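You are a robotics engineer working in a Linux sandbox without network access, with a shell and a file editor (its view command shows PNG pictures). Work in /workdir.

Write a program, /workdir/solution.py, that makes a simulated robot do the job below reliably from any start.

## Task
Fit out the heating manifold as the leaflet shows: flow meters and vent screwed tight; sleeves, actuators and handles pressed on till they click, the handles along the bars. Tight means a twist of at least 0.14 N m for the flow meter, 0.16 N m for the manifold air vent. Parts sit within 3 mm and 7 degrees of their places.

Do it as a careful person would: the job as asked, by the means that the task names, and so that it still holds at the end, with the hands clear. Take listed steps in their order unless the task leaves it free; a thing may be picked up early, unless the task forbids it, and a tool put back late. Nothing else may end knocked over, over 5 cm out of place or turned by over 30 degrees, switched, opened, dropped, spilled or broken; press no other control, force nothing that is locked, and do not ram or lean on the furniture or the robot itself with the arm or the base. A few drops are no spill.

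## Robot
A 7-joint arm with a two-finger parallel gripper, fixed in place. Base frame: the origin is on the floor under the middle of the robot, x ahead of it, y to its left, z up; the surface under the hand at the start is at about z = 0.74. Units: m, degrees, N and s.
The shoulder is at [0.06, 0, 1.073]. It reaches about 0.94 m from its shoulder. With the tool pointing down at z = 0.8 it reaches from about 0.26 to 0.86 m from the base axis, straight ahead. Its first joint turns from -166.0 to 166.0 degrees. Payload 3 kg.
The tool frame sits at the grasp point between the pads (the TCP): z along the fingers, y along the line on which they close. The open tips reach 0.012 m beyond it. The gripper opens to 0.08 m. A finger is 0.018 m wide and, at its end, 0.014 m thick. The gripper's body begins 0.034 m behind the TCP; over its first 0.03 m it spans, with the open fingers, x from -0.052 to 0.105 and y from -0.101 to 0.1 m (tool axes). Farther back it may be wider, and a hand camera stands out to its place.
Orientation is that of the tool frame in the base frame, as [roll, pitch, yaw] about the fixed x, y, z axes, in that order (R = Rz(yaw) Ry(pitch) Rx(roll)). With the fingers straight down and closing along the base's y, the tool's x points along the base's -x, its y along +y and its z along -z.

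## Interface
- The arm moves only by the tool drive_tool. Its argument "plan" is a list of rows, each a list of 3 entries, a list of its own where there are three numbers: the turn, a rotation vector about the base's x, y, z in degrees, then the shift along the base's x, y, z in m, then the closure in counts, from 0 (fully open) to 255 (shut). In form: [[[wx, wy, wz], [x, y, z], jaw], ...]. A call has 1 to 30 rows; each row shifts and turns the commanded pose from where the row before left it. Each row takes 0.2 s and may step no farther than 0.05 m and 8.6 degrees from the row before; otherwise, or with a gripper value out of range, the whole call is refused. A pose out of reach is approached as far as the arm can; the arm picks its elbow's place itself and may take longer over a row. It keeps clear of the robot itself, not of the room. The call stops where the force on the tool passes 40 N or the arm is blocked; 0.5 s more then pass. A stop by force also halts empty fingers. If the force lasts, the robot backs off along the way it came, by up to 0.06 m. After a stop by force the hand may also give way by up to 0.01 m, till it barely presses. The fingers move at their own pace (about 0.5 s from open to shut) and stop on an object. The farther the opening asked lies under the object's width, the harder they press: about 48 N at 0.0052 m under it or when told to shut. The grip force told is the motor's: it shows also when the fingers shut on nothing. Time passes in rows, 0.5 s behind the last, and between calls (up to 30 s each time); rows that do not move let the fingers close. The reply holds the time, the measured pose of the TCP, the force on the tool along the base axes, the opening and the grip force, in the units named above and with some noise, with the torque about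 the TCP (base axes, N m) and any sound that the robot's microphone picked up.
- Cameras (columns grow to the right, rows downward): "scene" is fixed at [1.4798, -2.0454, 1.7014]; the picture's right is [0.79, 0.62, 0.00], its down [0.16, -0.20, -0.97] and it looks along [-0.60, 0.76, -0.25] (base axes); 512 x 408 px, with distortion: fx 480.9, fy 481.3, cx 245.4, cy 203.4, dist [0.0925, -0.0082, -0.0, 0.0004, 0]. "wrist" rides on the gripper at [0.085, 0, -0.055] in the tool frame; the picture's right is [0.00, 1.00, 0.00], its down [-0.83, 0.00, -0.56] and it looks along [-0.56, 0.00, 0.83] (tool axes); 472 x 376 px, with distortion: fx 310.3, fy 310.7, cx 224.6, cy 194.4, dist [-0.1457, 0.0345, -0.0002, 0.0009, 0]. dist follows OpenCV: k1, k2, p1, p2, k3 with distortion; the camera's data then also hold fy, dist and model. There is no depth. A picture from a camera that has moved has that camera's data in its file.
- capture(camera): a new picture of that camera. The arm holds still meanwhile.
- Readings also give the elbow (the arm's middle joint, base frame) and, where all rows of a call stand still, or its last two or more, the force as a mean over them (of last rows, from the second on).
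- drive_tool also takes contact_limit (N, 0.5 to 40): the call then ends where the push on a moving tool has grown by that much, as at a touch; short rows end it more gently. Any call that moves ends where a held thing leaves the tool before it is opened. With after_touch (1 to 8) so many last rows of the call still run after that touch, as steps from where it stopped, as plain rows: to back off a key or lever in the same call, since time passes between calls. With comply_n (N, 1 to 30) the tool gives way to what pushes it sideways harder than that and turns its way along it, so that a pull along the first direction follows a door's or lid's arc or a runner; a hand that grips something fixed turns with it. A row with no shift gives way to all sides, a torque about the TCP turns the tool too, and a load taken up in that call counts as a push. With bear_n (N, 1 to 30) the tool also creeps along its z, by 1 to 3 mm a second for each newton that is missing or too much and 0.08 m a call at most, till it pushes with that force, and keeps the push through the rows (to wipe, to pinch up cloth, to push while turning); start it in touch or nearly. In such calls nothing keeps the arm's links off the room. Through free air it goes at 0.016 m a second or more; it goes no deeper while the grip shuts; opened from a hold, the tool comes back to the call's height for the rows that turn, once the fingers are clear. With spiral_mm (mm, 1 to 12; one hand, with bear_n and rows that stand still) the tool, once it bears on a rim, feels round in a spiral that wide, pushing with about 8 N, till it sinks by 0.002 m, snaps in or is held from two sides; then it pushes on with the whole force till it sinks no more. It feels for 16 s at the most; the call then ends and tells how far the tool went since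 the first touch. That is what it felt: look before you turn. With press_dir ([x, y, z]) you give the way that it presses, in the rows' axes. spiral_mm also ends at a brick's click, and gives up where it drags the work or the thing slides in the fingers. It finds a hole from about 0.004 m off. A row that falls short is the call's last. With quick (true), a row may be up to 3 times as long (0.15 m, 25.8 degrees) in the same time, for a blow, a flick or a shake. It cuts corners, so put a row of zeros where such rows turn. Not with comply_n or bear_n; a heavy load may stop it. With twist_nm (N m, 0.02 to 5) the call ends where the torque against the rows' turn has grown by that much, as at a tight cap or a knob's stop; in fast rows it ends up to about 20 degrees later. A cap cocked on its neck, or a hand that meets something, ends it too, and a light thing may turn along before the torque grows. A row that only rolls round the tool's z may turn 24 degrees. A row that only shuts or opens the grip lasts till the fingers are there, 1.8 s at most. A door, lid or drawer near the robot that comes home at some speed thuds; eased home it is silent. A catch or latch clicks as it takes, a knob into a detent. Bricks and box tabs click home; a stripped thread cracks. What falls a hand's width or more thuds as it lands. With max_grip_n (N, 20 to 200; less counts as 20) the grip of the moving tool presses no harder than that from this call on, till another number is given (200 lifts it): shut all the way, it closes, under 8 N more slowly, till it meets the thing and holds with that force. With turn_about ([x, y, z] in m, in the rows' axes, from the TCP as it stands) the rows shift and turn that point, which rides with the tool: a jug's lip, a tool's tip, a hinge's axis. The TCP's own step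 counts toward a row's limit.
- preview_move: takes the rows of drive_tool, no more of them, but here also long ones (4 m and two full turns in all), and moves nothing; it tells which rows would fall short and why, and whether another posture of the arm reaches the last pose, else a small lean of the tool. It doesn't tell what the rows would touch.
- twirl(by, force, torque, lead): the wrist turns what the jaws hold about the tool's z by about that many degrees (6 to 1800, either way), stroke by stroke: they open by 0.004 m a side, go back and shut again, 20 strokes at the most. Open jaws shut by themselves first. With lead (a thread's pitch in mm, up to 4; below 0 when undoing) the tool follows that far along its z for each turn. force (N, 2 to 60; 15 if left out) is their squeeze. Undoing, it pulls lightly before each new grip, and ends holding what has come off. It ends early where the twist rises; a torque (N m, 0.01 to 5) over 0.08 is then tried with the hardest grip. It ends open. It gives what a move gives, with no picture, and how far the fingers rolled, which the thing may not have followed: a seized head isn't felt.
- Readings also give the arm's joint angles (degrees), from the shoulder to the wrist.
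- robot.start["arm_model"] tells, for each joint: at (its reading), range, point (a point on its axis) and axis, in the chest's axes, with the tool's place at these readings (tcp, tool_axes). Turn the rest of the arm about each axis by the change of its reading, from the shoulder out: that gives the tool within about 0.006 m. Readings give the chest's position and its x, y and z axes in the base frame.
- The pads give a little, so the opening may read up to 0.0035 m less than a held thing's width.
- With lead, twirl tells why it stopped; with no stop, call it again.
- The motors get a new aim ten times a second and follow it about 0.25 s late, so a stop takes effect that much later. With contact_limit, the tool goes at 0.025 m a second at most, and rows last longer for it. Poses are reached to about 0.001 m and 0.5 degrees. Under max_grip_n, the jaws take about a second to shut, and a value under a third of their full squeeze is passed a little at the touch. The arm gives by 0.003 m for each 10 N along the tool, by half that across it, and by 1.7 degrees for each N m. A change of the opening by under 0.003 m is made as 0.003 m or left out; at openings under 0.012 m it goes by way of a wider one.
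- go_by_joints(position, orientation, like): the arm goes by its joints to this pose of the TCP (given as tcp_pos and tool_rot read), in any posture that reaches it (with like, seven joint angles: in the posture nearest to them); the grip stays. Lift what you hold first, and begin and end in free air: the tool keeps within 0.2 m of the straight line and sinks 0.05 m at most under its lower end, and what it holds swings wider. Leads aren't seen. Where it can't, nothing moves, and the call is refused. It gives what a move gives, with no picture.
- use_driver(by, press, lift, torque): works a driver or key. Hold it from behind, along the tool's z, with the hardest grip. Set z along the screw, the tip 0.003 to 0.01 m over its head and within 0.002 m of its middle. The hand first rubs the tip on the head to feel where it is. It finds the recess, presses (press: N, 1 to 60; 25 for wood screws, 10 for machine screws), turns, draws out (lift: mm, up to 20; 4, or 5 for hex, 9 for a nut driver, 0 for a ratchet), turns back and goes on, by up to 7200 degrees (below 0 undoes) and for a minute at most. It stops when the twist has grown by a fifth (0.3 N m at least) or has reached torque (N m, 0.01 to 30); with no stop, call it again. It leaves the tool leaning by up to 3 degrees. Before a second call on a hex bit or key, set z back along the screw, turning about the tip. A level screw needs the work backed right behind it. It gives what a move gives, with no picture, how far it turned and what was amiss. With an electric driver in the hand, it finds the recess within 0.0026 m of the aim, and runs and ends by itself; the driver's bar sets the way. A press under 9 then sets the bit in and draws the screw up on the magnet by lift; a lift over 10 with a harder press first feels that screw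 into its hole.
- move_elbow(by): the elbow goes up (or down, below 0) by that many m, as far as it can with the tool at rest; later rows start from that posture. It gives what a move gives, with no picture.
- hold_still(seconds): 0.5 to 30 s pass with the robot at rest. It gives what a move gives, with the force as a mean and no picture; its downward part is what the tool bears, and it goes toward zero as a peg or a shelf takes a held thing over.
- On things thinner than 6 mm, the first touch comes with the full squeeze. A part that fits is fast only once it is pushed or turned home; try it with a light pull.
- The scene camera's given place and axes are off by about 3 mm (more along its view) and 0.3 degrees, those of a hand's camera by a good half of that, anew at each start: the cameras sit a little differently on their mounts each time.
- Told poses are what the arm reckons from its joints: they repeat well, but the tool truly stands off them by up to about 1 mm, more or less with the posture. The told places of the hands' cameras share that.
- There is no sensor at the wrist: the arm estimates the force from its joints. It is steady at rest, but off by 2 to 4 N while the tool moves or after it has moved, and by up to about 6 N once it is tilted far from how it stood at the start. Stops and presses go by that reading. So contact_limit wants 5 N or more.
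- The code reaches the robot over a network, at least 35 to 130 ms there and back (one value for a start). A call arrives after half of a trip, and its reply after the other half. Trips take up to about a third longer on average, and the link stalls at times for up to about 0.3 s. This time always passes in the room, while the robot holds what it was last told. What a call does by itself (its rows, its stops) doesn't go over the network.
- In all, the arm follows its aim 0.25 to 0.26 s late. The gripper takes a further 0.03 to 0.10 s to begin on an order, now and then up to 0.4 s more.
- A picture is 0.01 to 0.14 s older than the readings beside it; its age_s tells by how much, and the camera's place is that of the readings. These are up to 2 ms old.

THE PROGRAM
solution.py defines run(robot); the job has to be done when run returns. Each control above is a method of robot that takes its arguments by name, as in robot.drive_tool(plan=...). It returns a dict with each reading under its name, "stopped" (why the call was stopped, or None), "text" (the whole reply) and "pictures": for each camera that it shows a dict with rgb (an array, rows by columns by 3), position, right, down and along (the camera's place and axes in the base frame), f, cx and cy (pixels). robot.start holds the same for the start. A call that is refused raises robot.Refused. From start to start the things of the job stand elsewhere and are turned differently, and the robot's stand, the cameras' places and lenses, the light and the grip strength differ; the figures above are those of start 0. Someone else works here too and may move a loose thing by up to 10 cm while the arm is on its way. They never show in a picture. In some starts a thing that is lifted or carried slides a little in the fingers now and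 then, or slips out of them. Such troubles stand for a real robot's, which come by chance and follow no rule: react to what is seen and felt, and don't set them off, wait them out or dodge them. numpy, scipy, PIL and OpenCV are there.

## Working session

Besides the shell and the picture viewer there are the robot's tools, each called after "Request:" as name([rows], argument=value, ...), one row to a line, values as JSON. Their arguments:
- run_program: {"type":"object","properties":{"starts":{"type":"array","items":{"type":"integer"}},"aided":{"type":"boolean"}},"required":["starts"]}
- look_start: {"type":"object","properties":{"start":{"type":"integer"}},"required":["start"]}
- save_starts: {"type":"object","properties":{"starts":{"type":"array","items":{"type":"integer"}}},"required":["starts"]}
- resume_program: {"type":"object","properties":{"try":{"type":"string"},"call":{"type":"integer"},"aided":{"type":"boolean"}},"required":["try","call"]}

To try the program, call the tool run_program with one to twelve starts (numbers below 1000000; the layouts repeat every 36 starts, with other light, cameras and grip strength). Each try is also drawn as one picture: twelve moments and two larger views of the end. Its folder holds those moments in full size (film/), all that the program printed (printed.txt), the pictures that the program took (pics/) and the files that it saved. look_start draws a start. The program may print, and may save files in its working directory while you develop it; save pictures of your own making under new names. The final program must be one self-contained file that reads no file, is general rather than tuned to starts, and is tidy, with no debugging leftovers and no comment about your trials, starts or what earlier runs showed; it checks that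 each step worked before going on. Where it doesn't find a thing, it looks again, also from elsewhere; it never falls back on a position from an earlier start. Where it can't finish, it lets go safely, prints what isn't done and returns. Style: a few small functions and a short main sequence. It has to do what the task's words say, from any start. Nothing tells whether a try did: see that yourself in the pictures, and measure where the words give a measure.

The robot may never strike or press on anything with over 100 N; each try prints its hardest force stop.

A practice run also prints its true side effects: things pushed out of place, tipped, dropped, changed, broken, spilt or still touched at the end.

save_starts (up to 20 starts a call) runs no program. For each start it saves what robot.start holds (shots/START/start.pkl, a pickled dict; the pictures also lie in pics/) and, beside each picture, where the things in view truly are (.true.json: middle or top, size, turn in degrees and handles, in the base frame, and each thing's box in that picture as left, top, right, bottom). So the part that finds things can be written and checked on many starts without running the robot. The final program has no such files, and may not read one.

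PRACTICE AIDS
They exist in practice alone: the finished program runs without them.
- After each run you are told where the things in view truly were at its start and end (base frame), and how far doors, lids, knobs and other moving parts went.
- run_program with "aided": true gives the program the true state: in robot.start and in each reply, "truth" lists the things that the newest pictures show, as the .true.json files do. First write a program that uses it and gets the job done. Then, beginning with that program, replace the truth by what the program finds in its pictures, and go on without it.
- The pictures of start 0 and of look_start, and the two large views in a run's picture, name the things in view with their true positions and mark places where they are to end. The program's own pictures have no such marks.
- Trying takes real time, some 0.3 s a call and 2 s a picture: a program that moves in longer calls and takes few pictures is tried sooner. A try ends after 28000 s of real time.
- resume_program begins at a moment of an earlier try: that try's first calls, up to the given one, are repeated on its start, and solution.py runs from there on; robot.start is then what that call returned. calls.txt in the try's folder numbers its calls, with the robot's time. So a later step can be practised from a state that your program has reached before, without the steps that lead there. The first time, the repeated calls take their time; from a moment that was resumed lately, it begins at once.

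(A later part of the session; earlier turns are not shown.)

```bash
cd /workdir; cat src/d_plan.py
```

```text
# ---------------------------------------------------------------- planning

UPPER_ARM, LOWER_ARM, HAND = (82.5, 316), (-82.5, 384), (88, 207)       # across and along each link
MARGINS = {9: 0, 5: 12, 2: 40}      # room left round the hand, and what it costs to have so little
TILTS = (0, -10, -20, -30, -35, -40, -45, -50, -55, 10, 20, 30)
SPOTS = sorted(product(range(-225, 301, 75), (-185, -250)), key=lambda spot: abs(spot[0]) / 4 - spot[1])
ELBOW_ROOM = 130                # a thing that near to a part may be in the hand's way
LANES = (-260, -200, -150, 130, 170, 210)       # along the bars, so far from the manifold's middle
HOLDS = np.array([(rise, *offset) for rise in (9, 6, 3, 1, 0, -4, -8, -12, -18)     # up the part; tool x and z
                  for offset in ((0, 0), (0, -4), (0, -8), (0, -12), (4, 0), (-4, 0))])
DETOUR = 300                    # the cost of putting a part down on the way
SHALLOW, SKEWED = 400, 1500     # the costs of such holds
RIGHTING = 5                    # the cost of each degree by which a part is left leaning


def posture(tool):
    """(joint angles, the wrist's pose) with the elbow at its highest, or None if the tool is out of reach."""
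    spin, fingers = np.radians(np.arange(-110, 111)), tool[:3, 2]
    side = np.cross((0, 0, 1), place_of(tool) - SHOULDER)
    side = unit(side - fingers * (side @ fingers))
    hinges = np.outer(np.cos(spin), side) + np.outer(np.sin(spin), np.cross(fingers, side))
    wrists = apply(tool, (0, 0, -HAND[1])) + HAND[0] * np.cross(hinges, fingers) - SHOULDER
    reach, swing = norm(wrists, axis=1), np.arctan2(wrists[:, 1], wrists[:, 0])

    def slope(link, other, way):
        corner = (norm(link) ** 2 + reach ** 2 - norm(other) ** 2) / (2 * norm(link) * reach)
        return np.arccos(wrists[:, 2] / reach) + way * np.arccos(np.clip(corner, -1, 1)) - np.arctan2(*link)

    upper, lower = slope(UPPER_ARM, LOWER_ARM, -1), slope(LOWER_ARM, UPPER_ARM, 1)
    forearms = np.c_[np.sin(lower) * np.cos(swing), np.sin(lower) * np.sin(swing), np.cos(lower)]
    skew = np.abs((forearms * hinges).sum(axis=1))
    k = np.argmin(skew + 0.004 * np.abs(spin))
    wrist = np.eye(4)
    wrist[:3] = np.transpose([np.cross(hinges[k], forearms[k]), hinges[k], forearms[k], wrists[k] + SHOULDER])
    swing, upper, lower = np.degrees([swing[k], upper[k], lower[k]])
    roll, hand = inv(turn(z=swing) @ turn(y=lower)) @ wrist, inv(wrist) @ tool
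    bend, twist = heading(hand[2::-2, 2]), wrap(heading(hand[1, 1::-1]) + 45)
    if skew[k] < 0.02 and 260 < reach[k] < 717 and -28 < bend < 165 and abs(twist) < 150 and abs(twist_of(tool)) < 150:
        return np.array([swing, upper, 0, lower - upper, heading(roll[:, 0]), bend, twist - 45]), wrist
    return None


@lru_cache
def hand_points(opening):
    return np.concatenate([solid.skin() for solid in fingers(opening) + PALM])


def off_manifold(manifold, points):
    """How far the points are, seen from above, from where the manifold keeps the hand from coming down."""
    x, y, _ = apply(inv(manifold), points).T
    return np.hypot(np.maximum(np.abs(x + 40) - 174, 0), np.maximum(np.abs(y) - 88, 0))


class Terrain:
    """How high things stand, on a plan of the bench with a cell for each mm."""

    def __init__(self, things, manifold, wanted=()):
        self.manifold, self.corner, self.along = manifold, np.round(place_of(manifold)[:2]) - 700, yaw_of(manifold)
        heights, ceilings = (np.full((1400, 1400), level, np.float32) for level in (BENCH, np.inf))
        for solid, pose in [(solid, pose) for solids, pose in things for solid in solids]:
            cells = self.cells(apply(pose, solid.corners))
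            box = tuple(slice(low, high + 1) for low, high in zip(cells.min(axis=0), cells.max(axis=0)))
            planes = solid.planes @ inv(pose)
            rise = np.where(np.abs(planes[:, 2]) < 1e-4, 1e-4, planes[:, 2])
            levels = -((np.moveaxis(np.mgrid[box], 0, 2) + self.corner) @ planes[:, :2].T + planes[:, 3]) / rise
            top, bottom = levels[..., rise > 0].min(axis=2), levels[..., rise < 0].max(axis=2)
            heights[box] = np.maximum(heights[box], np.where(top >= bottom, top, 0))
            ceilings[box] = np.minimum(ceilings[box], np.where(top >= bottom, bottom, np.inf))
        self.ceilings = cv2.erode(ceilings, np.ones((3, 3)))
        self.heights = {margin: cv2.dilate(heights, cv2.getStructuringElement(cv2.MORPH_ELLIPSE, (2 * margin + 1,) * 2))
                        for margin in MARGINS}
        patch = [(x, y, 3) for x, y in product(range(-36, 37, 9), repeat=2)]
        self.spots = [spot for spot in (manifold @ shift(x, y) for x, y in SPOTS)
                      if self.under(spot, patch, 9) and all(part.distance(place_of(spot)) > ELBOW_ROOM for part in wanted)]

    def cells(self, points):
        return np.clip(np.round(points[:, :2] - self.corner).astype(int), 0, 1399)

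    def under(self, pose, points, margin):
        """Whether everything stays under these points; a few of them are tried first."""
        return all((self.heights[margin][tuple(self.cells(some).T)] + 1.4 < some[:, 2]).all()
                   for some in (apply(pose, points[::every]) for every in (41, 1)))

    def clear(self, pose, points):
        """Whether each of these points is either over the things or between them and the bench."""
        points = apply(pose, points)
        cells, z = tuple(self.cells(points).T), points[:, 2]
        return ((self.heights[2][cells] + 1.4 < z) | ((BENCH + 1.4 < z) & (z < self.ceilings[cells] - 1.4))).all()

    def cost(self, tool, width):
        """(cost, opening) of coming straight down to this pose round a thing that wide; infinite without room."""
        for margin, cost in MARGINS.items():
            opening = min(round(width + 5 + 1.5 * margin), 80)
            if self.under(tool, hand_points(opening), margin):
                reached = posture(tool)
                if not reached or not self.under(reached[1], FOREARM, 9):
                    break
                stretch = max(norm(place_of(reached[1]) - SHOULDER) - 690, 0)
                return cost + abs(twist_of(tool)) / 20 + abs(reached[0][4]) / 10 + stretch, opening
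        return np.inf, 80

    def cheapest(self, ways, onward=lambda tool, width: 0):
        """(cost, tool pose, opening) of the best of these ways, each (cost, tool pose, width), the cheapest first."""
        best = np.inf, None, 80
        for cost, tool, width in ways:
            if cost >= best[0]:
                break
            extra, opening = self.cost(tool, width)
            if cost + extra < best[0] and cost + extra + onward(tool, width) < best[0]:
                best = cost + extra + onward(tool, width), tool, opening
        return best

    def way_out(self, tool, held, opening):
        """The nearest tool pose to this one from which a held part can rise without catching under anything."""
        for distance, angle in product((0, 4, 8, 14, 20, 30), range(0, 360, 20)):
            moved = shift(*turn(z=angle)[:2, 0] * distance) @ tool
            if self.under(moved @ held.pose, held.kind.corners, 2) and self.under(moved, hand_points(opening), 2):
                return moved
        return tool

    def skim(self, poses, load, tops):
        """The poses set just so high that the arm and its load clear the tops, and how many are out of reach."""
        levels, reached = [], [posture(tool) for tool in poses]
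        for tool, joints in zip(poses, reached):
            points = np.r_[apply(tool, load), apply(joints[1] if joints else tool @ shift(z=-HAND[1]), FOREARM)]
            levels.append(tool[2, 3] + (tops[tuple(self.cells(points).T)] - points[:, 2]).max())
        levels = maximum_filter1d(levels, 3)
        levels[[0, -1]] = np.maximum(levels[[0, -1]], [poses[0][2, 3], poses[-1][2, 3]])
        poses = [shift(z=level - tool[2, 3]) @ tool for tool, level in zip(poses, grey_closing(levels, 5))]
        return poses, reached.count(None)

    def hazard(self, poses, held):
        """How likely a part that fell on this way would end in the manifold, out of reach or on the floor."""
        points = np.array([apply(tool @ held.pose, (0, 0, 0)) for tool in poses])
        _, y, fall = apply(inv(self.manifold), points).T
        spare_reach = 900 - norm((points - SHOULDER)[:, :2], axis=1)
        rooms = np.clip([off_manifold(self.manifold, points), spare_reach, y + 330], 0, None)
        chances = np.where(rooms > 0, 0.65 * np.exp(-rooms / (20 + 0.55 * fall)), 1).sum(axis=0)
        return chances[1:] @ norm(np.diff(points, axis=0), axis=1)

    def route(self, start, goal, held, opening):
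        """Poses that carry a held part to the goal: low over the bench, and round the manifold rather than over it."""
        tops = cv2.dilate(self.heights[9], np.ones((25, 25))) + 16
        load = np.r_[hand_points(round(opening)), apply(held.pose, held.kind.corners)]
        x, _, z = apply(inv(self.manifold), place_of(goal))
        detours = {((end, -y, z), (end, y, z), (x, y, z))[first:]
                   for y in LANES for end in (-150 - abs(y), 70 + abs(y)) for first in range(4)}
        lines = [between(start, goal, 25, [apply(self.manifold, point) for point in via]) for via in sorted(detours)]
        ways = [self.skim([start] + line, load, tops) for line in lines]
        return min(ways, key=lambda way: self.hazard(way[0], held) + 200 * way[1])[0] + [goal]


def askew(held):
    """Whether the pads meet a part at a slant, so that it may turn between them."""
    return abs(held.pose[1, 2]) > 0.2 or (held.kind.period == 180 and 0.5 < abs(held.pose[1, 0]) < 0.97)


def between_pads(x, z):
    return (np.abs(x) < 7.5) & (-7.5 < z) & (z < 10.5)


def grasps(terrain, part, tilts=TILTS):
    """The ways to hold a part between level jaws, the cheapest first."""
    kind, pose, upright = part.kind, part.pose, abs(part.pose[2, 2]) > 0.9
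    own, yaws = heading(pose[:, 0 if upright else 2]), {}
    square = {0: 0, 60: 60, 180: 90}[kind.period] if upright else 180     # from one square hold to the next
    for yaw in [*terrain.along + np.arange(0, 360, 10), *own + np.arange(0, 360 * bool(square), 30)]:
        skew = abs(wrap(yaw - own, square)) if square else 0
        if square < 90 or not 1 < skew < 20:
            yaws[yaw] = skew + SKEWED * (square >= 90 and skew > 1)
    ways, (rises, xs, zs) = [], HOLDS.T
    for yaw, tilt in product(yaws, tilts):
        axis, waist = pose[:3, 2] @ stance((0, 0, 0), yaw, tilt)[:3, :3], np.arange(*kind.waist)[:, None] - kind.grip
        depths = between_pads((waist - rises) * axis[0] - xs, (waist - rises) * axis[2] - zs).sum(axis=0)
        costs = yaws[yaw] + 60 * bool(tilt) + max(-tilt, 2 * tilt) + 1.5 * np.abs(rises) + 6 * np.abs(xs) - 2 * zs
        ways += [(cost + SHALLOW * (depth < 6), yaw, tilt, *hold)
                 for cost, depth, hold in zip(costs.tolist(), depths.tolist(), HOLDS.tolist()) if depth > 3]
    for cost, yaw, tilt, rise, x, z in sorted(ways):
        tool = stance(apply(pose, (0, 0, kind.grip + rise)), yaw, tilt) @ shift(x, 0, z)
        held = inv(tool) @ pose
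        _, y, z = apply(held, kind.corners).T
        wide = cost > SKEWED or (kind.period == 180 and abs(held[1, 0]) > 0.7)
        if z.min() > -31 and (np.abs(y).max() < 36 or not wide):
            yield cost, tool, 2 * np.abs(y).max() if wide else kind.width


def places(terrain, held, width, seat, tilt):
    """The ways to put down a part held with the hand so tilted, the cheapest first: on its seat or on the bench."""
    kind, ways, rests = held.kind, [], [(RIGHTING * 90, tilt)]
    if not askew(held):
        slant = heading((stance((0, 0, 0), 0) @ held.pose)[2::-2, 2])
        if seat is not None and abs(slant) < (12 if kind.clicks else 48):
            ways = [(abs(slant), seat @ turn(z=yaw) @ inv(held.pose)) for yaw in range(0, 360, kind.period or 15)]
        rests = [(RIGHTING * lean + 8 * abs(give), wrap(slant - side * lean + give))
                 for lean, side, give in product(kind.leans, (1, -1), (0, 5, -5, 15, -15))
                 if (abs(give) < 9 or lean or kind.clicks) and (lean % 180 or side > 0)]
    for cost, tilt in rests:
        rest = kind.grounding(stance((0, 0, 0), 0, tilt) @ held.pose) @ stance((0, 0, 0), 0, tilt)
        if -56 < tilt < 46 and apply(rest, hand_points(80))[:, 2].min() > 1.4:
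            ways += [(DETOUR + cost + rank, spot @ turn(z=yaw) @ rest)
                     for rank, spot in enumerate(terrain.spots) for yaw in range(0, 360, 30)]
    return sorted([(cost + abs(wrap(yaw_of(tool) - terrain.along, 180)) / 3, tool, width) for cost, tool in ways],
                  key=lambda way: way[0])


def rake(terrain, part):
    """The tool poses from and to which one fingertip can drag a part nearer by its top, or None."""
    away, top = turn(z=heading(part.middle - SHOULDER)), apply(part.pose, part.kind.corners)[:, 2].max()
    for beyond, swing, tilt in product(range(12, -7, -3), (40, 30, 20), (-65, -60, -55, -50)):
        stroke = [shift(*part.middle[:2], top) @ away @ stance(tip, 180 - swing, tilt) @ shift(9, 47, -12)
                  for tip in ((beyond, 0, 0), (beyond - 48, 0, -5))]
        if all(terrain.cost(tool, 80)[0] < np.inf for tool in stroke):
            return stroke
    return None


def tug(terrain, part):
    """(tool poses from the inside out, opening) for slanted fingers to pinch a part under a bar, or None."""
    kind, ways = part.kind, []
    skin = apply(part.pose, np.concatenate([solid.skin(3) for solid in kind.solids]))
    axis = apply(part.pose, [(0, 0, z) for z in np.arange(kind.corners[:, 2].min(), kind.corners[:, 2].max())])
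    for yaw, tilt, out in product(range(0, 360, 10), (-45, -35, -30, -25, -20, 30), range(-9, 40, 3)):
        frame = shift(*part.middle[:2], BENCH) @ turn(z=terrain.along + yaw)
        x, y, _ = apply(inv(frame), skin).T
        passed = np.r_[y[x > out - 15], y[x.argmax()]]
        inside = frame @ stance((out, (passed.min() + passed.max()) / 2, 17), 180 * (tilt > 0), tilt)
        depth = between_pads(*apply(inv(inside), axis).T[::2]).sum()
        if depth > 4 and apply(inv(inside), skin)[:, 2].min() > -31:
            ways += [(np.ptp(passed) - 3 * min(depth, 14) - play + abs(out) / 4, round(np.ptp(passed) + play),
                      inside, frame[:2, 0]) for play in (16, 8)]
    for _, opening, inside, outward in sorted(ways, key=lambda way: way[0]):
        poses = [shift(*outward * back, min(back, 12)) @ inside for back in range(0, 67, 6)]
        free = opening <= 80 and all(terrain.clear(tool, hand_points(opening)) for tool in poses)
        if free and posture(inside) and terrain.cost(poses[-1], opening - 8)[0] < np.inf:
            return poses, opening
    return None


def plan(terrain, part, seat):
    """(cost, tool pose, opening) of the grasp that makes for the best move of the part."""
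    known = {}

    def onward(tool, width):
        held = Part(part.kind, inv(tool) @ part.pose)
        key = *held.pose[:3, 2:].round(1).ravel(), round(width), askew(held)
        if key not in known:
            known[key] = terrain.cheapest(places(terrain, held, width, seat, tilt_of(tool)))[0]
        return known[key]

    return terrain.cheapest(grasps(terrain, part), onward)


def destination(terrain, held, width, seat, start):
    """The tool pose for putting down a held part; if that leaves it lying, then so that the next hold can right it."""
    def onward(tool, _):
        part = Part(held.kind, tool @ held.pose)
        lean = lean_of(part.pose)
        return 100 * (lean > 30 and plan(terrain, part, seat)[0] > DETOUR + RIGHTING * (lean - 16))

    ways = [(cost + apart(tool, start) / 8, tool, width)
            for cost, tool, _ in places(terrain, held, width, seat, tilt_of(start))]
    return terrain.cheapest(sorted(ways, key=lambda way: way[0]), onward)[1]
```

```bash
cd /workdir; cat src/e_arm.py src/f_bench.py
```

```text
# ---------------------------------------------------------------- moving

CRUISE = BENCH + 230
SHUT = 255


class Arm:
    """The robot, spoken to in poses."""

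    def __init__(self, robot):
        self.robot, self.reply, self.jaw, self.clicked = robot, robot.start, 0, False
        if 'tcp_pos' not in self.reply: self.call('hold_still', seconds=0.5)  #DEV

    @property
    def pose(self):
        pose = shift(*np.multiply(self.reply['tcp_pos'], 1000))
        pose[:3, :3] = Rotation.from_euler('xyz', self.reply['tool_rot'], degrees=True).as_matrix()
        return pose

    @property
    def opening(self):
        return self.reply['opening'] * 1000

    def off(self, goal):
        """How far the hand is from the goal, its turn counted in."""
        return max(norm(apply(self.pose, point) - apply(goal, point)) for point in ((0, 0, 0), (80, 0, 0), (0, 80, 0)))

    def call(self, control, **arguments):
        """Gives why the call was stopped, if it was."""
        try:
            self.reply = getattr(self.robot, control)(**arguments)
        except self.robot.Refused as refusal:
            return str(refusal)
        self.clicked |= any(sound in str(self.reply.get('heard')) for sound in ('snap', 'click'))
        return self.reply['stopped']

    def follow(self, poses, **options):
        rows = [[Rotation.from_matrix(b[:3, :3] @ a[:3, :3].T).as_rotvec(degrees=True).tolist(),
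                 ((b - a)[:3, 3] / 1000).tolist(), self.jaw] for a, b in zip([self.pose] + poses, poses)]
        for first in range(0, len(rows), 30):
            stopped = self.call('drive_tool', plan=rows[first:first + 30], **options)
            if stopped:
                return stopped
        return None

    def stay(self, rows=1, **options):
        return self.follow([self.pose] * rows, **options)

    def sweep(self, *goals, step=45):
        """Go through free air by straight lines, as far as the joints allow."""
        stopped = self.follow(sum((between(a, b, step) for a, b in zip((self.pose,) + goals, goals)), []))
        if stopped:
            raise Mishap(stopped)

    def move(self, *goals):
        self.sweep(*goals)
        if self.off(goals[-1]) > 4:
            self.sweep(goals[-1])
        if self.off(goals[-1]) > 8:
            raise Mishap('the arm fell short')

    def travel(self, goal):
        """Go over everything on the bench, and come down in the posture that the plans reckon with."""
        level = max(CRUISE, min(self.pose[2, 3], goal[2, 3]))
        over = raised(goal, level)
        self.sweep(raised(self.pose, level), over)
        reached = posture(over)
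        if reached and (self.off(over) > 8 or norm((reached[0] - self.reply['joint angles'])[[2, 4]] * (1, 3)) > 28):
            angles = Rotation.from_matrix(over[:3, :3]).as_euler('xyz', degrees=True).tolist()
            position, like = (place_of(over) / 1000).tolist(), reached[0].tolist()
            self.call('go_by_joints', position=position, orientation=angles, like=like)
        self.move(*[over] * int(self.off(over) > 8), goal)

    def steady(self, goal):
        """Work off what the joints' friction has left of the way."""
        for _ in range(3):
            if apart(self.pose, goal) > 0.5:
                self.follow([goal])

    def feel(self, goal):
        """Go slowly till the first touch; gives how far above the goal that came."""
        self.follow(between(self.pose, goal, 4), contact_limit=7)
        return self.pose[2, 3] - goal[2, 3]

    def spread(self, opening):
        """Ask for this opening from the next move on."""
        self.jaw = round(SHUT * max(1 - opening / 80, 0))

    def grip(self):
        self.jaw = SHUT
        self.stay(max_grip_n=45)

    def release(self):
        self.spread(self.opening + 11)
        self.stay()

    def withdraw(self, height):
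        """Go straight up that far, slowly at first."""
        start = self.pose
        self.sweep(shift(z=20) @ start, step=10)
        if height > 20:
            self.sweep(shift(z=height) @ start)


# ---------------------------------------------------------------- finding

CAMERA = shift(85, 0, -55) @ turn(y=-34.2)      # on the hand; its z is the line of sight
LEAFLET_VIEWS = [(-370, -30), (-150, 60), (-370, 60)]
OVERVIEWS = [(-370, -30), (200, 0), (0, -130), (20, 130), (330, -130), (300, 100), (-230, -150), (-200, 60)]
UNDER_BARS = [(x, y) for y in (FLOW, RETURN) for x in (-170, -110, -28, 28, 110)]
CLOSE_UPS = list(product((0, -150, 150, -300, 300, -450), (-210, -90, 30, 150)))
LIKELY = 1.35       # the least score of a match that is believed


def vantage(target, yaw, tilt, distance):
    """The tool pose that has the camera look at the target from that far."""
    return stance(target, yaw, tilt) @ turn(y=-34.2) @ shift(z=-distance) @ inv(CAMERA)


class Bench:
    """What is known of the things on the bench, and the looking that keeps it true."""

    def __init__(self, arm):
        self.arm, self.mount, self.wood = arm, np.zeros(6), None
        self.manifold, self.board, self.leaflet = None, None, []
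        self.loose, self.fitted, self.refuted = [], [], []
        self.held = None        # a Part whose pose is in the tool's frame

    def things(self, without=()):
        things = [(BODY, self.manifold), (FITTINGS, self.manifold), (self.leaflet, self.manifold), (BOARD, self.board)]
        things += [(part.kind.solids, part.pose) for part in self.loose + self.fitted if part not in without]
        return [thing for thing in things if thing[1] is not None]

    def terrain(self, *without):
        wanted = [part for part in self.loose if part.kind is self.to_do()[0].kind and part not in without]
        return Terrain(self.things(without), self.manifold, wanted)

    def to_do(self):
        """The parts that are still to be fitted, as they are to sit."""
        return [Part(kind, self.manifold @ shift(x, y, kind.level)) for kind, x, y in LEAFLET[len(self.fitted):]]

    def missing(self):
        """The kinds of the parts that are still needed and have not been found, each as often as it lacks."""
        kinds = [part.kind for part in self.to_do()]
        for part in self.loose:
            kinds.remove(part.kind)
        return kinds

    def level_at(self, point):
        on_board = self.board is not None and np.abs(apply(inv(self.board), point)[:2]).max() < 100
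        return BENCH + 18 * on_board

    def look(self, *without):
        picture = self.arm.robot.capture(camera='wrist')['pictures']['wrist']
        if self.manifold is None:
            self.wood = wood_tone(picture)
        hand = [(fingers(round(self.arm.opening)), self.arm.pose)]
        return View(picture, self.mount, self.wood, hand + self.things(without))

    def vantages(self, target, yaw, tilt, distance):
        """The tool poses within reach that have the camera look at the target, the nearest to that asked for first."""
        terrain = self.terrain()
        for more, swing in product((0, 15), (0, -45, 45, -90, 90, 180)):
            tool = vantage(target, yaw + swing, tilt + more, distance)
            if terrain.cost(tool, 80)[0] < np.inf:
                yield tool

    def views(self, lookouts):
        """Pictures from those lookouts that the arm gets to, each (point, yaw, tilt, distance) by the manifold."""
        self.arm.spread(80)
        for point, yaw, tilt, distance in lookouts:
            for tool in self.vantages(apply(self.manifold, point), yaw_of(self.manifold) + yaw, tilt, distance):
                try:
                    self.arm.travel(tool)
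                except Mishap as trouble:
                    print(f'A lookout is left out: {trouble}')
                else:
                    yield self.look()
                break

    def exposure(self, part, tool):
        """How much of a part the camera would see past the other things, 1 for nearly all."""
        eye, points = place_of(tool @ CAMERA), corners_of(part.kind.head, part.pose)
        hidden = [solid.hides(apply(inv(pose), points), apply(inv(pose), eye), -0.5)
                  for solids, pose in self.things([part]) for solid in solids]
        return min(1.1 - np.any(hidden, axis=0).mean(), 1)

    def inspect(self, part, tool):
        """Correct a part's pose by a close look: from this pose, unless the view from there is blocked."""
        if self.exposure(part, tool) < 1:
            others = self.vantages(part.middle, yaw_of(tool), -34, 220)
            tool = max([tool, *others], key=lambda tool: self.exposure(part, tool))
        self.arm.travel(tool)
        score, seen = self.identify(self.look(part), part, True)
        note('exposure', self.exposure(part, tool))  #DEV
        if score < LIKELY * max(self.exposure(part, tool), 0.7):
            self.refuted.append(part)
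            raise Mishap(f'the {part.kind.name} is not where it was seen')
        part.pose = seen.pose

    def find_manifold(self):
        attitudes = [shift(z=BENCH) @ turn(z=yaw) for yaw in range(0, 360, 5)]
        for side in (25, -15, 55, 5, 80, -45):
            middle = turn(z=side)[:3, 0] * 610 + (SHOULDER[0], 0, BENCH)
            self.arm.travel(vantage(middle, side, -15, 560))
            view = self.look()
            score, pose = scan(view, view.unexplained(), [(BODY + FITTINGS, np.eye(4))], attitudes, middle, 300, 5)[0]
            note('manifold', side, score, pose)  #DEV
            if score > 0.28:
                score, pose = locate(view, FITTINGS, pose, 14, range(-4, 5))
                note('manifold', score, pose)  #DEV
                if score > 0.3:
                    return pose
        raise Mishap('the manifold is not to be seen')

    def measure_manifold(self):
        self.manifold = self.find_manifold()
        sides = (-20, 0, 0), (-50, 90, 0), (0, 90, -30), (-70, 180, 0), (30, 180, 0)
        views = list(self.views(((x, 0, 92), yaw, tilt, 185) for x, yaw, tilt in sides))
        self.manifold, self.mount = calibrate(views, self.manifold)
        note('measured', self.manifold, self.mount)  #DEV

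    def measure_leaflet(self):
        self.leaflet = find_leaflet(self.views(((x, y, 0), 180, -34.2, 420) for x, y in LEAFLET_VIEWS), self.manifold)
        note('leaflet', *[s.corners[s.corners[:, 2] == 0][ConvexHull(s.corners[s.corners[:, 2] == 0][:, :2]).vertices, :2].astype(int).tolist() for s in self.leaflet])  #DEV

    def find_board(self, view):
        things = [(kind.solids if kind in self.missing() else HOLE, hole) for kind, hole in HOLES]
        attitudes = [shift(z=BENCH + 18) @ turn(z=yaw) for yaw in range(0, 360, 3)]
        score, pose = scan(view, view.unexplained(), things, attitudes, view.eye, 220, 2.5)[0]
        note('board', score, pose)  #DEV
        if score > 0.2:
            self.board = pose
            view.things.append((BOARD, pose))

    def identify(self, view, part, trusted):
        """(score, part) of the best match near a part, whichever way up it lies; likely ways get a bonus."""
        kind, place = part.kind, part.middle
        fits = [(match(view, kind, attitudes_of(kind, lean, self.level_at(place)), place, 14), kind.clicks and not lean)
                for lean in kind.leans]
        if trusted:
            fits.append((match(view, kind, [shift(*-place[:2]) @ part.pose], place, 10, 15), True))
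        note('identify', kind.name, *['%d:%.2f' % (lean_of(p.pose), s) for (s, p), _ in fits], max(fits, key=lambda fit: fit[0][0] + 0.15 * fit[1])[0][1].pose, truth=kind)  #DEV
        return max(((score + 0.15 * likely, found) for (score, found), likely in fits), key=lambda fit: fit[0])

    def sightings(self, view, kind):
        """Parts of this kind that the colours suggest where nothing is known to be."""
        colours, thing, found = view.unexplained(), [(kind.solids, np.eye(4))], []
        for lean, level in product(kind.leans, (BENCH, BENCH + 18)):
            found += [(score, Part(kind, pose), level) for score, pose in
                      scan(view, colours, thing, attitudes_of(kind, lean, level)[::2], view.eye, 340, 2.5, 5)]
        parts = []
        for score, part, level in sorted(found, key=lambda fit: -fit[0]):
            x, y, _ = apply(inv(self.manifold), part.middle)
            possible = -668 < x < 603 and y > -318 and level == self.level_at(part.middle)      # within the red rim
            if score > 0.3 and possible and all(other.distance(part.middle) > 3 for other in parts):
                parts.append(part)
        return parts

    def admit(self, view, fits):
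        """Note the likely ones of these (score, part) matches, the best first."""
        for score, part in sorted(fits, key=lambda fit: -fit[0]):
            free = all(other.distance(part.middle) > 5 < part.distance(other.middle) for other in self.loose)
            doubts = sum(other.kind is part.kind and other.distance(part.middle) < 0 for other in self.refuted)
            if score - 0.25 * doubts > LIKELY and free and part.kind in self.missing():
                self.loose.append(part)
                view.things.append((part.kind.solids, part.pose))

    def study(self, view):
        """Note the parts that a view shows: first in the board's holes, then anywhere else."""
        if self.board is None:
            self.find_board(view)
        if self.board is not None:
            holes = [Part(kind, self.board @ hole) for kind, hole in HOLES if kind in self.missing()]
            self.admit(view, [self.identify(view, part, True) for part in holes])
        self.admit(view, [self.identify(view, part, False)
                          for kind in dict.fromkeys(self.missing()) for part in self.sightings(view, kind)])

    def on_seat(self, view):
        """The next part, if it shows on its seat, fastened or not."""
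        goal = self.to_do()[0]
        fits = [match(view, goal.kind, [shift(*-goal.middle[:2], lift) @ goal.pose], goal.middle, 2)
                for lift in (0, 2.5, 5)]
        note('on seat', goal.kind.name, *['%.2f' % s for s, p in fits])  #DEV
        score, part = max(fits, key=lambda fit: fit[0])
        return part if score > (1.4 if goal.kind in (INSERT, VENT) else 1.1) else None      # bare ports are brass too

    def survey(self):
        """Find every part that is still to be fitted; failing that, start afresh, as the board may have moved."""
        goal = self.to_do()[0]
        lookouts = [((x, y, 0), 180, -34.2, 420) for x, y in OVERVIEWS]
        lookouts += [((x, y, 0), -np.sign(y) * 90, 5, 250) for x, y in UNDER_BARS]
        lookouts += [((x, y, 0), 135, -34.2, 330) for x, y in CLOSE_UPS]
        for _ in range(2):
            self.loose = []
            for view in self.views([(apply(inv(self.manifold), goal.middle), 180, -10, 170)]):
                self.loose += filter(None, [self.on_seat(view)])
            for view in self.views(lookouts):
                self.study(view)
                if not self.missing():
                    return
            if any(part.kind is goal.kind for part in self.loose):
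                return
            self.board, self.refuted = None, []
        raise Mishap(f'no {goal.kind.name} is to be found')
```

```bash
cd /workdir; cat src/g_job.py src/z_dev.py
```

```text
# ---------------------------------------------------------------- handling

IN_HAND, ON_BENCH = (0.4, 0.4, 0.5, 2, 1, 0.3), (1, 1, 5, 500, 500, 20)      # how stiffly a fit keeps to a known pose


def approach(bench, terrain, part, seat):
    """Look closely at the part till the grasp planned on it stays the same; gives that grasp and its opening."""
    before = None
    for _ in range(5):
        cost, tool, opening = plan(terrain, part, seat)
        if tool is None:
            raise Mishap(f'there is no room to take the {part.kind.name}')
        note('plan', part.kind.name, cost, tool, tilt_of(tool), opening)  #DEV
        if before is not None and apart(tool, before) < 12 and lean_of(inv(before) @ tool) < 25:
            return tool, opening
        bench.arm.spread(max(opening, 45))
        bench.inspect(part, shift(z=65) @ tool)
        before = tool
    raise Mishap(f'the {part.kind.name} does not show clearly')


def take(bench, part, seat):
    """Pick a part up with a hold that suits the way on to the seat."""
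    arm, terrain = bench.arm, bench.terrain(part)
    tool, opening = approach(bench, terrain, part, seat)
    if arm.off(shift(z=65) @ tool) > 15:
        arm.travel(shift(z=65) @ tool)
    arm.spread(opening)
    arm.move(shift(z=65) @ tool, shift(z=45) @ tool)
    arm.steady(shift(z=45) @ tool)
    if arm.feel(tool) > 3:
        raise Mishap(f'something is in the way of the {part.kind.name}')
    held = Part(part.kind, inv(arm.pose) @ part.pose)
    arm.grip()
    if not 0.6 * part.kind.width < arm.opening < opening - 3:
        raise Mishap(f'the jaws missed the {part.kind.name}')
    bench.loose.remove(part)
    bench.held = held if askew(held) else Part(part.kind, squared(held.pose, part.kind))
    lifted = shift(z=bench.level_at(part.middle) + 6 - apply(part.pose, part.kind.corners)[:, 2].min()) @ arm.pose
    arm.sweep(lifted, terrain.way_out(lifted, held, round(arm.opening)), step=10)


def squared(pose, kind):
    """A part's pose in the tool's frame once the pads have centred it and set its axis square to them."""
    slant = turn(y=heading(pose[2::-2, 2]))
    spin = turn(z=heading((inv(slant) @ pose)[:, 0]))
    return shift(*apply(pose, kind.middle) * (1, 0, 1)) @ slant @ spin @ shift(*-kind.middle)


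def find_held(view, kind, pose, frame):
    """(contrast, pose) of a held part: looked for near where it should be and, if nothing fits there, widely."""
    spins, fits = {0: [0], 60: [0, 30], 180: range(-24, 25, 8)}[kind.period], []
    for span, swing, doubt in ((8, 9, 0), (22, 45, 0.06)):
        for slant, spin in product(range(-swing, swing + 1, 9), spins):
            turns = slant + np.array([-3, 0, 3])
            score, seen = locate(view, kind.solids, pose @ turn(z=spin), span, turns, frame, IN_HAND)
            fits.append((score - doubt, seen))
        if max(score for score, _ in fits) > 0.48:
            break
    return max(fits, key=lambda fit: fit[0])


def see_held(bench, view, slack):
    """Correct the held part's pose if it has slid or turned between the pads by more than the slack."""
    held, tool = bench.held, bench.arm.pose
    kind, pose, frame = held.kind, tool @ held.pose, tool @ turn(x=90)
    before = locate(view, kind.solids, pose, 0, frame=frame, stiffness=(2, 2, 2, 5, 9, 5))[0]
    score, seen = find_held(view, kind, pose, frame)
    marks = [(0, 0, kind.corners[:, 2].min()), (0, 0, 20), (80 * (kind.period == 180), 0, 0)]
    slid = norm(apply(seen, marks) - apply(pose, marks), axis=1).max()
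    note('held', score, seen, 'before', before, 'slid', slid, 'lean', lean_of(inv(pose) @ seen), truth=kind)  #DEV
    if slid > slack and score > max(before + slack / 50, 0.25):
        print(f'The {kind.name} has shifted between the pads.')
        held.pose = squared(inv(tool) @ seen, kind)
        return True
    return False


def carry(bench, seat, slack):
    """Bring the held part over its place and look at it; gives the tool pose there, and whether that is the seat."""
    arm, held, terrain = bench.arm, bench.held, bench.terrain()
    for _ in range(3):
        tool = destination(terrain, held, arm.opening, seat, arm.pose)
        if tool is None:
            raise Mishap(f'there is no room to put down the {held.kind.name}')
        seated = seat is not None and apart(tool @ held.pose, seat) < 1
        hover = shift(z=40 + seated * held.kind.entry) @ tool
        arm.sweep(*terrain.route(arm.pose, hover, held, arm.opening), step=30)
        if arm.off(hover) > 8:
            arm.travel(hover)
        view = bench.look()
        if askew(held) or not see_held(bench, view, slack):
            view.things.append((held.kind.solids, arm.pose @ held.pose))
            manifold = refine(view, FITTINGS, bench.manifold, seat, ON_BENCH) if seated else bench.manifold
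            if seated: note('seat', contrast(view, FITTINGS, manifold[None])[0], inv(seat) @ manifold @ inv(bench.manifold) @ seat)  #DEV
            return manifold @ inv(bench.manifold) @ tool, seated
        slack = 3
    raise Mishap(f'the {held.kind.name} does not stay put between the pads')


def touch_down(arm, tool, clearance):
    """Come down to the pose from that far above; gives how much of the way is left at the first touch."""
    above = shift(z=clearance) @ tool
    arm.move(raised(tool, arm.pose[2, 3]), above)
    arm.steady(above)
    return arm.feel(shift(z=-3) @ tool) - 3


def insert(arm, kind, tool):
    """Let the held part down on its seat, feeling round for the way in where it catches."""
    slack = 7 if kind.torque else 3.5
    gap = touch_down(arm, tool, kind.entry + 7)
    note('gap', gap, place_of(arm.pose) - place_of(tool))  #DEV
    if gap > slack:
        arm.stay(3, bear_n=12, spiral_mm=4, press_dir=[0, 0, -1])
        gap = arm.feel(shift(z=tool[2, 3] - 3 - arm.pose[2, 3]) @ arm.pose) - 3
        note('gap', gap, place_of(arm.pose) - place_of(tool))  #DEV
    if not arm.clicked and (gap > slack + 1 or apart(arm.pose, tool) > 7 or arm.opening < 3):
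        raise Mishap(f'the {kind.name} does not go in')


def press(arm, kind):
    """Push the held part home by steps till it clicks, giving way to what pushes it sideways."""
    floor = arm.pose[2, 3] - 12
    for step in [3] * 9 + [6] * 8:
        if not arm.clicked and arm.pose[2, 3] > floor:
            sideways = 0.15 * np.array(arm.reply['wrist_force'][:2])
            arm.follow([shift(*sideways, -step) @ arm.pose] * 2)
    if not arm.clicked:
        raise Mishap(f'the {kind.name} does not click')


def screw(arm, kind, seat):
    """Twirl the part that stands in its port till it is tight."""
    tool = stance(apply(seat, (0, 0, kind.grip + 5)), yaw_of(seat) + 180)
    if arm.off(tool) > 12:
        arm.travel(shift(z=45) @ tool)
    arm.feel(tool)
    for reserve in (1.45, 1.45, 1.3, 1.3, 1.2, 1.2, 1.1):     # the pads may slip before they reach the higher ones
        arm.steady(shift(*(tool - arm.pose)[:2, 3]) @ arm.pose)
        stopped = arm.call('twirl', by=900, force=20, torque=reserve * kind.torque, lead=1.5)
        arm.spread(kind.width + 11)
        note('twirl', stopped, arm.pose)  #DEV
        if stopped and 'torque asked' in stopped:
            return
    raise Mishap(f'the {kind.name} does not come tight')


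def deliver(bench, seat):
    """Bring the held part on to its seat, or else down on the bench; gives whether it is on the seat."""
    arm, kind = bench.arm, bench.held.kind
    for place, slack in ((seat, 3), (seat, 0), (None, 3), (None, 3)):
        try:
            arm.clicked = False
            tool, seated = carry(bench, place, slack)
            if seated:
                insert(arm, kind, tool)
                if kind.period == 180 and not arm.clicked and see_held(bench, bench.look(), 3):
                    raise Mishap(f'the {kind.name} is not along the bar')
                if kind.clicks:
                    press(arm, kind)
            elif touch_down(arm, tool, 20) > 15:
                raise Mishap(f'something is under the {kind.name}')
            return seated
        except Mishap as trouble:
            if arm.opening < 3:
                raise
            print(f'Trying again, as {trouble}.')
            note('RETRY', trouble)  #DEV
            arm.withdraw(45)
    raise Mishap(f'the {kind.name} cannot be put down')


def put(bench, seat):
    """Fit the held part and check it, or else leave it on the bench to be taken anew."""
    arm, seated = bench.arm, deliver(bench, seat)
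    part, bench.held = Part(bench.held.kind, arm.pose @ bench.held.pose), None
    kind = part.kind
    arm.release()
    if not seated:
        bench.loose.append(part.settled())
        return arm.withdraw(65)
    if kind.torque:
        screw(arm, kind, seat)
    arm.move(shift(z=25) @ arm.pose)
    arm.spread(80)
    arm.move(shift(z=45) @ arm.pose)
    if not (kind.clicks or kind.torque):
        if abs(tilt_of(arm.pose)) > 15:
            arm.travel(stance(apply(seat, (0, 0, 85)), yaw_of(seat) + 180))
        if not bench.on_seat(bench.look()):
            raise Mishap(f'the {kind.name} is not on its seat')
    bench.fitted.append(Part(kind, shift(*place_of(seat)) @ turn(z=heading(part.pose[:, 0]))))


# ---------------------------------------------------------------- the job

def draw_in(bench):
    """Drag a part that is beyond the jaws' reach nearer, even if that lays it over; gives whether there was one."""
    arm, bare = bench.arm, Terrain([], bench.manifold)
    for part in bench.loose:
        far = norm((part.middle - SHOULDER)[:2]) > 840 and plan(bare, part, None)[0] == np.inf
        stroke = far and rake(bench.terrain(part), part)
        if stroke:
            print(f'Drawing the {part.kind.name} nearer.')
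            note('rake', *stroke)  #DEV
            arm.spread(80)
            arm.travel(shift(z=10) @ stroke[0])
            if arm.feel(shift(z=-6) @ stroke[0]) > 1:
                arm.follow([arm.pose] * 4 + between(arm.pose, stroke[1], 3), bear_n=7, press_dir=[0, 0, -1])
            arm.withdraw(45)
            bench.survey()
            return True
    return False


def pull_out(bench):
    """Drag a part that has rolled under a bar into the open; gives whether there was one."""
    arm = bench.arm
    for part in bench.loose:
        on_bench = bench.level_at(part.middle) == BENCH and part.middle[2] < BENCH + 30
        near = on_bench and off_manifold(bench.manifold, part.middle) < 25
        lodged = near and plan(bench.terrain(*bench.loose), part, None)[0] == np.inf
        way = lodged and tug(bench.terrain(part), part)
        if way:
            print(f'Pulling the {part.kind.name} out from under the manifold.')
            poses, opening = way
            note('tug', part.pose, poses[0], tilt_of(poses[0]), opening)  #DEV
            arm.spread(opening)
            arm.travel(shift(z=15) @ poses[-1])
            arm.follow(poses[::-1], contact_limit=7)
            if arm.off(poses[0]) < 6:
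                arm.grip()
                arm.follow(poses[1:] + [shift(z=-11) @ poses[-1]], contact_limit=20)
                arm.release()
            arm.follow(poses[np.argmin([apart(tool, arm.pose) for tool in poses]):])
            arm.withdraw(65)
            bench.survey()
            return True
    return False


def awkward(bench):
    """A loose part to bring forward now, as the arm could not get at it over the fitted manifold."""
    later = [(part.kind.solids, part.pose) for part in bench.to_do()]
    for part in bench.loose:
        if part.kind.clicks and part.kind is not bench.to_do()[0].kind and not part.handy:
            terrain = Terrain(bench.things([part]) + later, bench.manifold)
            part.handy = terrain.cheapest(grasps(terrain, part, (0, -10)))[0] < SHALLOW
            if not part.handy and plan(bench.terrain(part), part, None)[0] < np.inf:
                return part
    return None


def choose(bench):
    """The part to move next and its seat, or None for the bench."""
    goal = bench.to_do()[0]
    parts = [part for part in bench.loose if part.kind is goal.kind]
    parts = [part for part in parts if apart(part.pose, goal.pose) < 10] or parts
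    if not parts:
        raise Mishap(f'no {goal.kind.name} is to be seen')
    early = awkward(bench)
    if early:
        return early, None
    costs = [plan(bench.terrain(part), part, goal.pose)[0] for part in parts]
    if min(costs) < np.inf:
        return parts[np.argmin(costs)], goal.pose
    for other, part in sorted(product(bench.loose, parts), key=lambda pair: pair[0].distance(pair[1].middle)):
        if 0 < other.distance(part.middle) < ELBOW_ROOM and plan(bench.terrain(other), other, None)[0] < np.inf:
            return other, None
    bench.refuted += parts
    raise Mishap(f'there is no room to take the {goal.kind.name}')


def free_hand(bench):
    """Let go of anything between the fingers, no higher than over what it stands on, and go up."""
    arm = bench.arm
    if bench.held and arm.opening > 3:
        arm.feel(shift(z=BENCH + 12 - arm.pose[2, 3]) @ arm.pose)
    bench.held = None
    arm.release()
    arm.follow(between(arm.pose, raised(arm.pose, CRUISE), 20))


def fit_out(bench):
    """Move part after part till the leaflet's steps are done, looking afresh after each mishap."""
    stalled = 0
    while bench.to_do() and stalled < 16:
        done = len(bench.fitted)
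        try:
            if not (draw_in(bench) or pull_out(bench)):
                part, seat = choose(bench)
                take(bench, part, seat)
                put(bench, seat)
        except Mishap as trouble:
            print(f'Looking again, as {trouble}.')
            note('MISHAP', trouble)  #DEV
            stalled += 1
            free_hand(bench)
            bench.survey()
        stalled = 0 if len(bench.fitted) > done else stalled + 1


def run(robot):
    bench = Bench(Arm(robot))
    try:
        bench.measure_manifold()
        bench.measure_leaflet()
        bench.survey()
        fit_out(bench)
    except Mishap as trouble:
        print(f'Stopped, as {trouble}.')
    free_hand(bench)
    left = [kind.name for kind, _, _ in LEAFLET[len(bench.fitted):]]
    print('Not fitted: ' + ', '.join(left) if left else 'The manifold is fitted out.')


# ---- development logging
import json as _json, time as _time
_LOG = open('log.txt', 'w'); _STATE = {'truth': [], 'n': 0, 'pic': 0, 'clock': 0}
_LIMIT = 5
_NAMES = {'valve insert': 'valve insert', 'flow meter': 'flow meter', 'air vent': 'air vent', 'sleeve': 'sleeve', 'actuator': 'actuator',
          'red thermometer': 'red thermometer', 'blue thermometer': 'blue thermometer', 'red handle': 'red butterfly', 'blue handle': 'blue butterfly'}
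def _fmt(x):
    if isinstance(x, np.ndarray) and x.shape == (4, 4):
        if lean_of(x) < 12: return '<%.1f %.1f %.1f y%.1f l%.1f>' % (*x[:3, 3], yaw_of(x), lean_of(x))
        return '<%.1f %.1f %.1f y%.1f l%.0f>' % (*x[:3, 3], yaw_of(x), lean_of(x))
    if isinstance(x, np.ndarray): return str(np.round(x, 2).tolist())
    if isinstance(x, (float, np.floating)): return '%.2f' % x
    return str(x)
def note(*a, truth=None):
    s = ' '.join(_fmt(x) for x in a)
    if truth is not None and _STATE['truth'] and _STATE.get('fresh'):
        poses = [x for x in a if isinstance(x, np.ndarray) and x.shape == (4, 4) and x[2, 3] > 600]
        ts = [t for t in _STATE['truth'] if _NAMES[truth.name] in t['name']]
        if poses and ts:
            c = corners_of(truth.solids, np.eye(4))[:, 2]; mid = apply(poses[0], (0, 0, (c.min() + c.max()) / 2))
            t = min(ts, key=lambda t: norm(np.array(t['centre']) * 1000 - mid))
            s += ' | err %s yaw %s tilt %s' % (np.round(mid - np.array(t['centre']) * 1000, 1).tolist(), t['yaw'], t['tilt'])
    _LOG.write('# ' + s + '\n'); _LOG.flush()
    if a[0] == 'MISHAP':
        _STATE['mishaps'] = _STATE.get('mishaps', 0) + 1
        if _STATE['mishaps'] > _LIMIT: raise RuntimeError('too many mishaps')
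class _Proxy:
    def __init__(s, r): s._r = r; s.start = r.start; s.Refused = r.Refused
    def __getattr__(s, name):
        def f(**kw):
            _STATE['n'] += 1
            try: r = getattr(s._r, name)(**kw)
            except s.Refused as e: _LOG.write('%d %s REFUSED %s\n' % (_STATE['n'], name, e)); raise
            _STATE['fresh'] = name == 'capture'
            k = {a: (len(b) if a == 'plan' else b) for a, b in kw.items()}
            if name == 'capture':
                _STATE['truth'] = r.get('truth') or []
                _LOG.write('%d capture\n' % _STATE['n'])
                if _STATE['truth']: _LOG.write('T %s\n' % _json.dumps(_STATE['truth']))
            else:
                _STATE['clock'] = r.get('clock')
                skip = ('chest', 'elbow', 'joints allow', 'tcp_pos', 'tool_rot', 'clock', 'wrist_torque', 'stops so far')
                _LOG.write('%d %s %s t=%s p=%s r=%s %s\n' % (_STATE['n'], name, k, r.get('clock'), np.round(np.array(r['tcp_pos']) * 1000, 1).tolist(), r['tool_rot'],
                           ' | '.join(l for l in r['text'].split('\n') if not l.startswith(skip))))
            _LOG.flush()
            return r
        return f
_run = run
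def run(robot):
    t = _time.time()
    try: _run(_Proxy(robot))
    except Exception:
        import traceback; traceback.print_exc(); _LOG.write(traceback.format_exc())
    print('real %.0f s' % (_time.time() - t)); _LOG.close()
```

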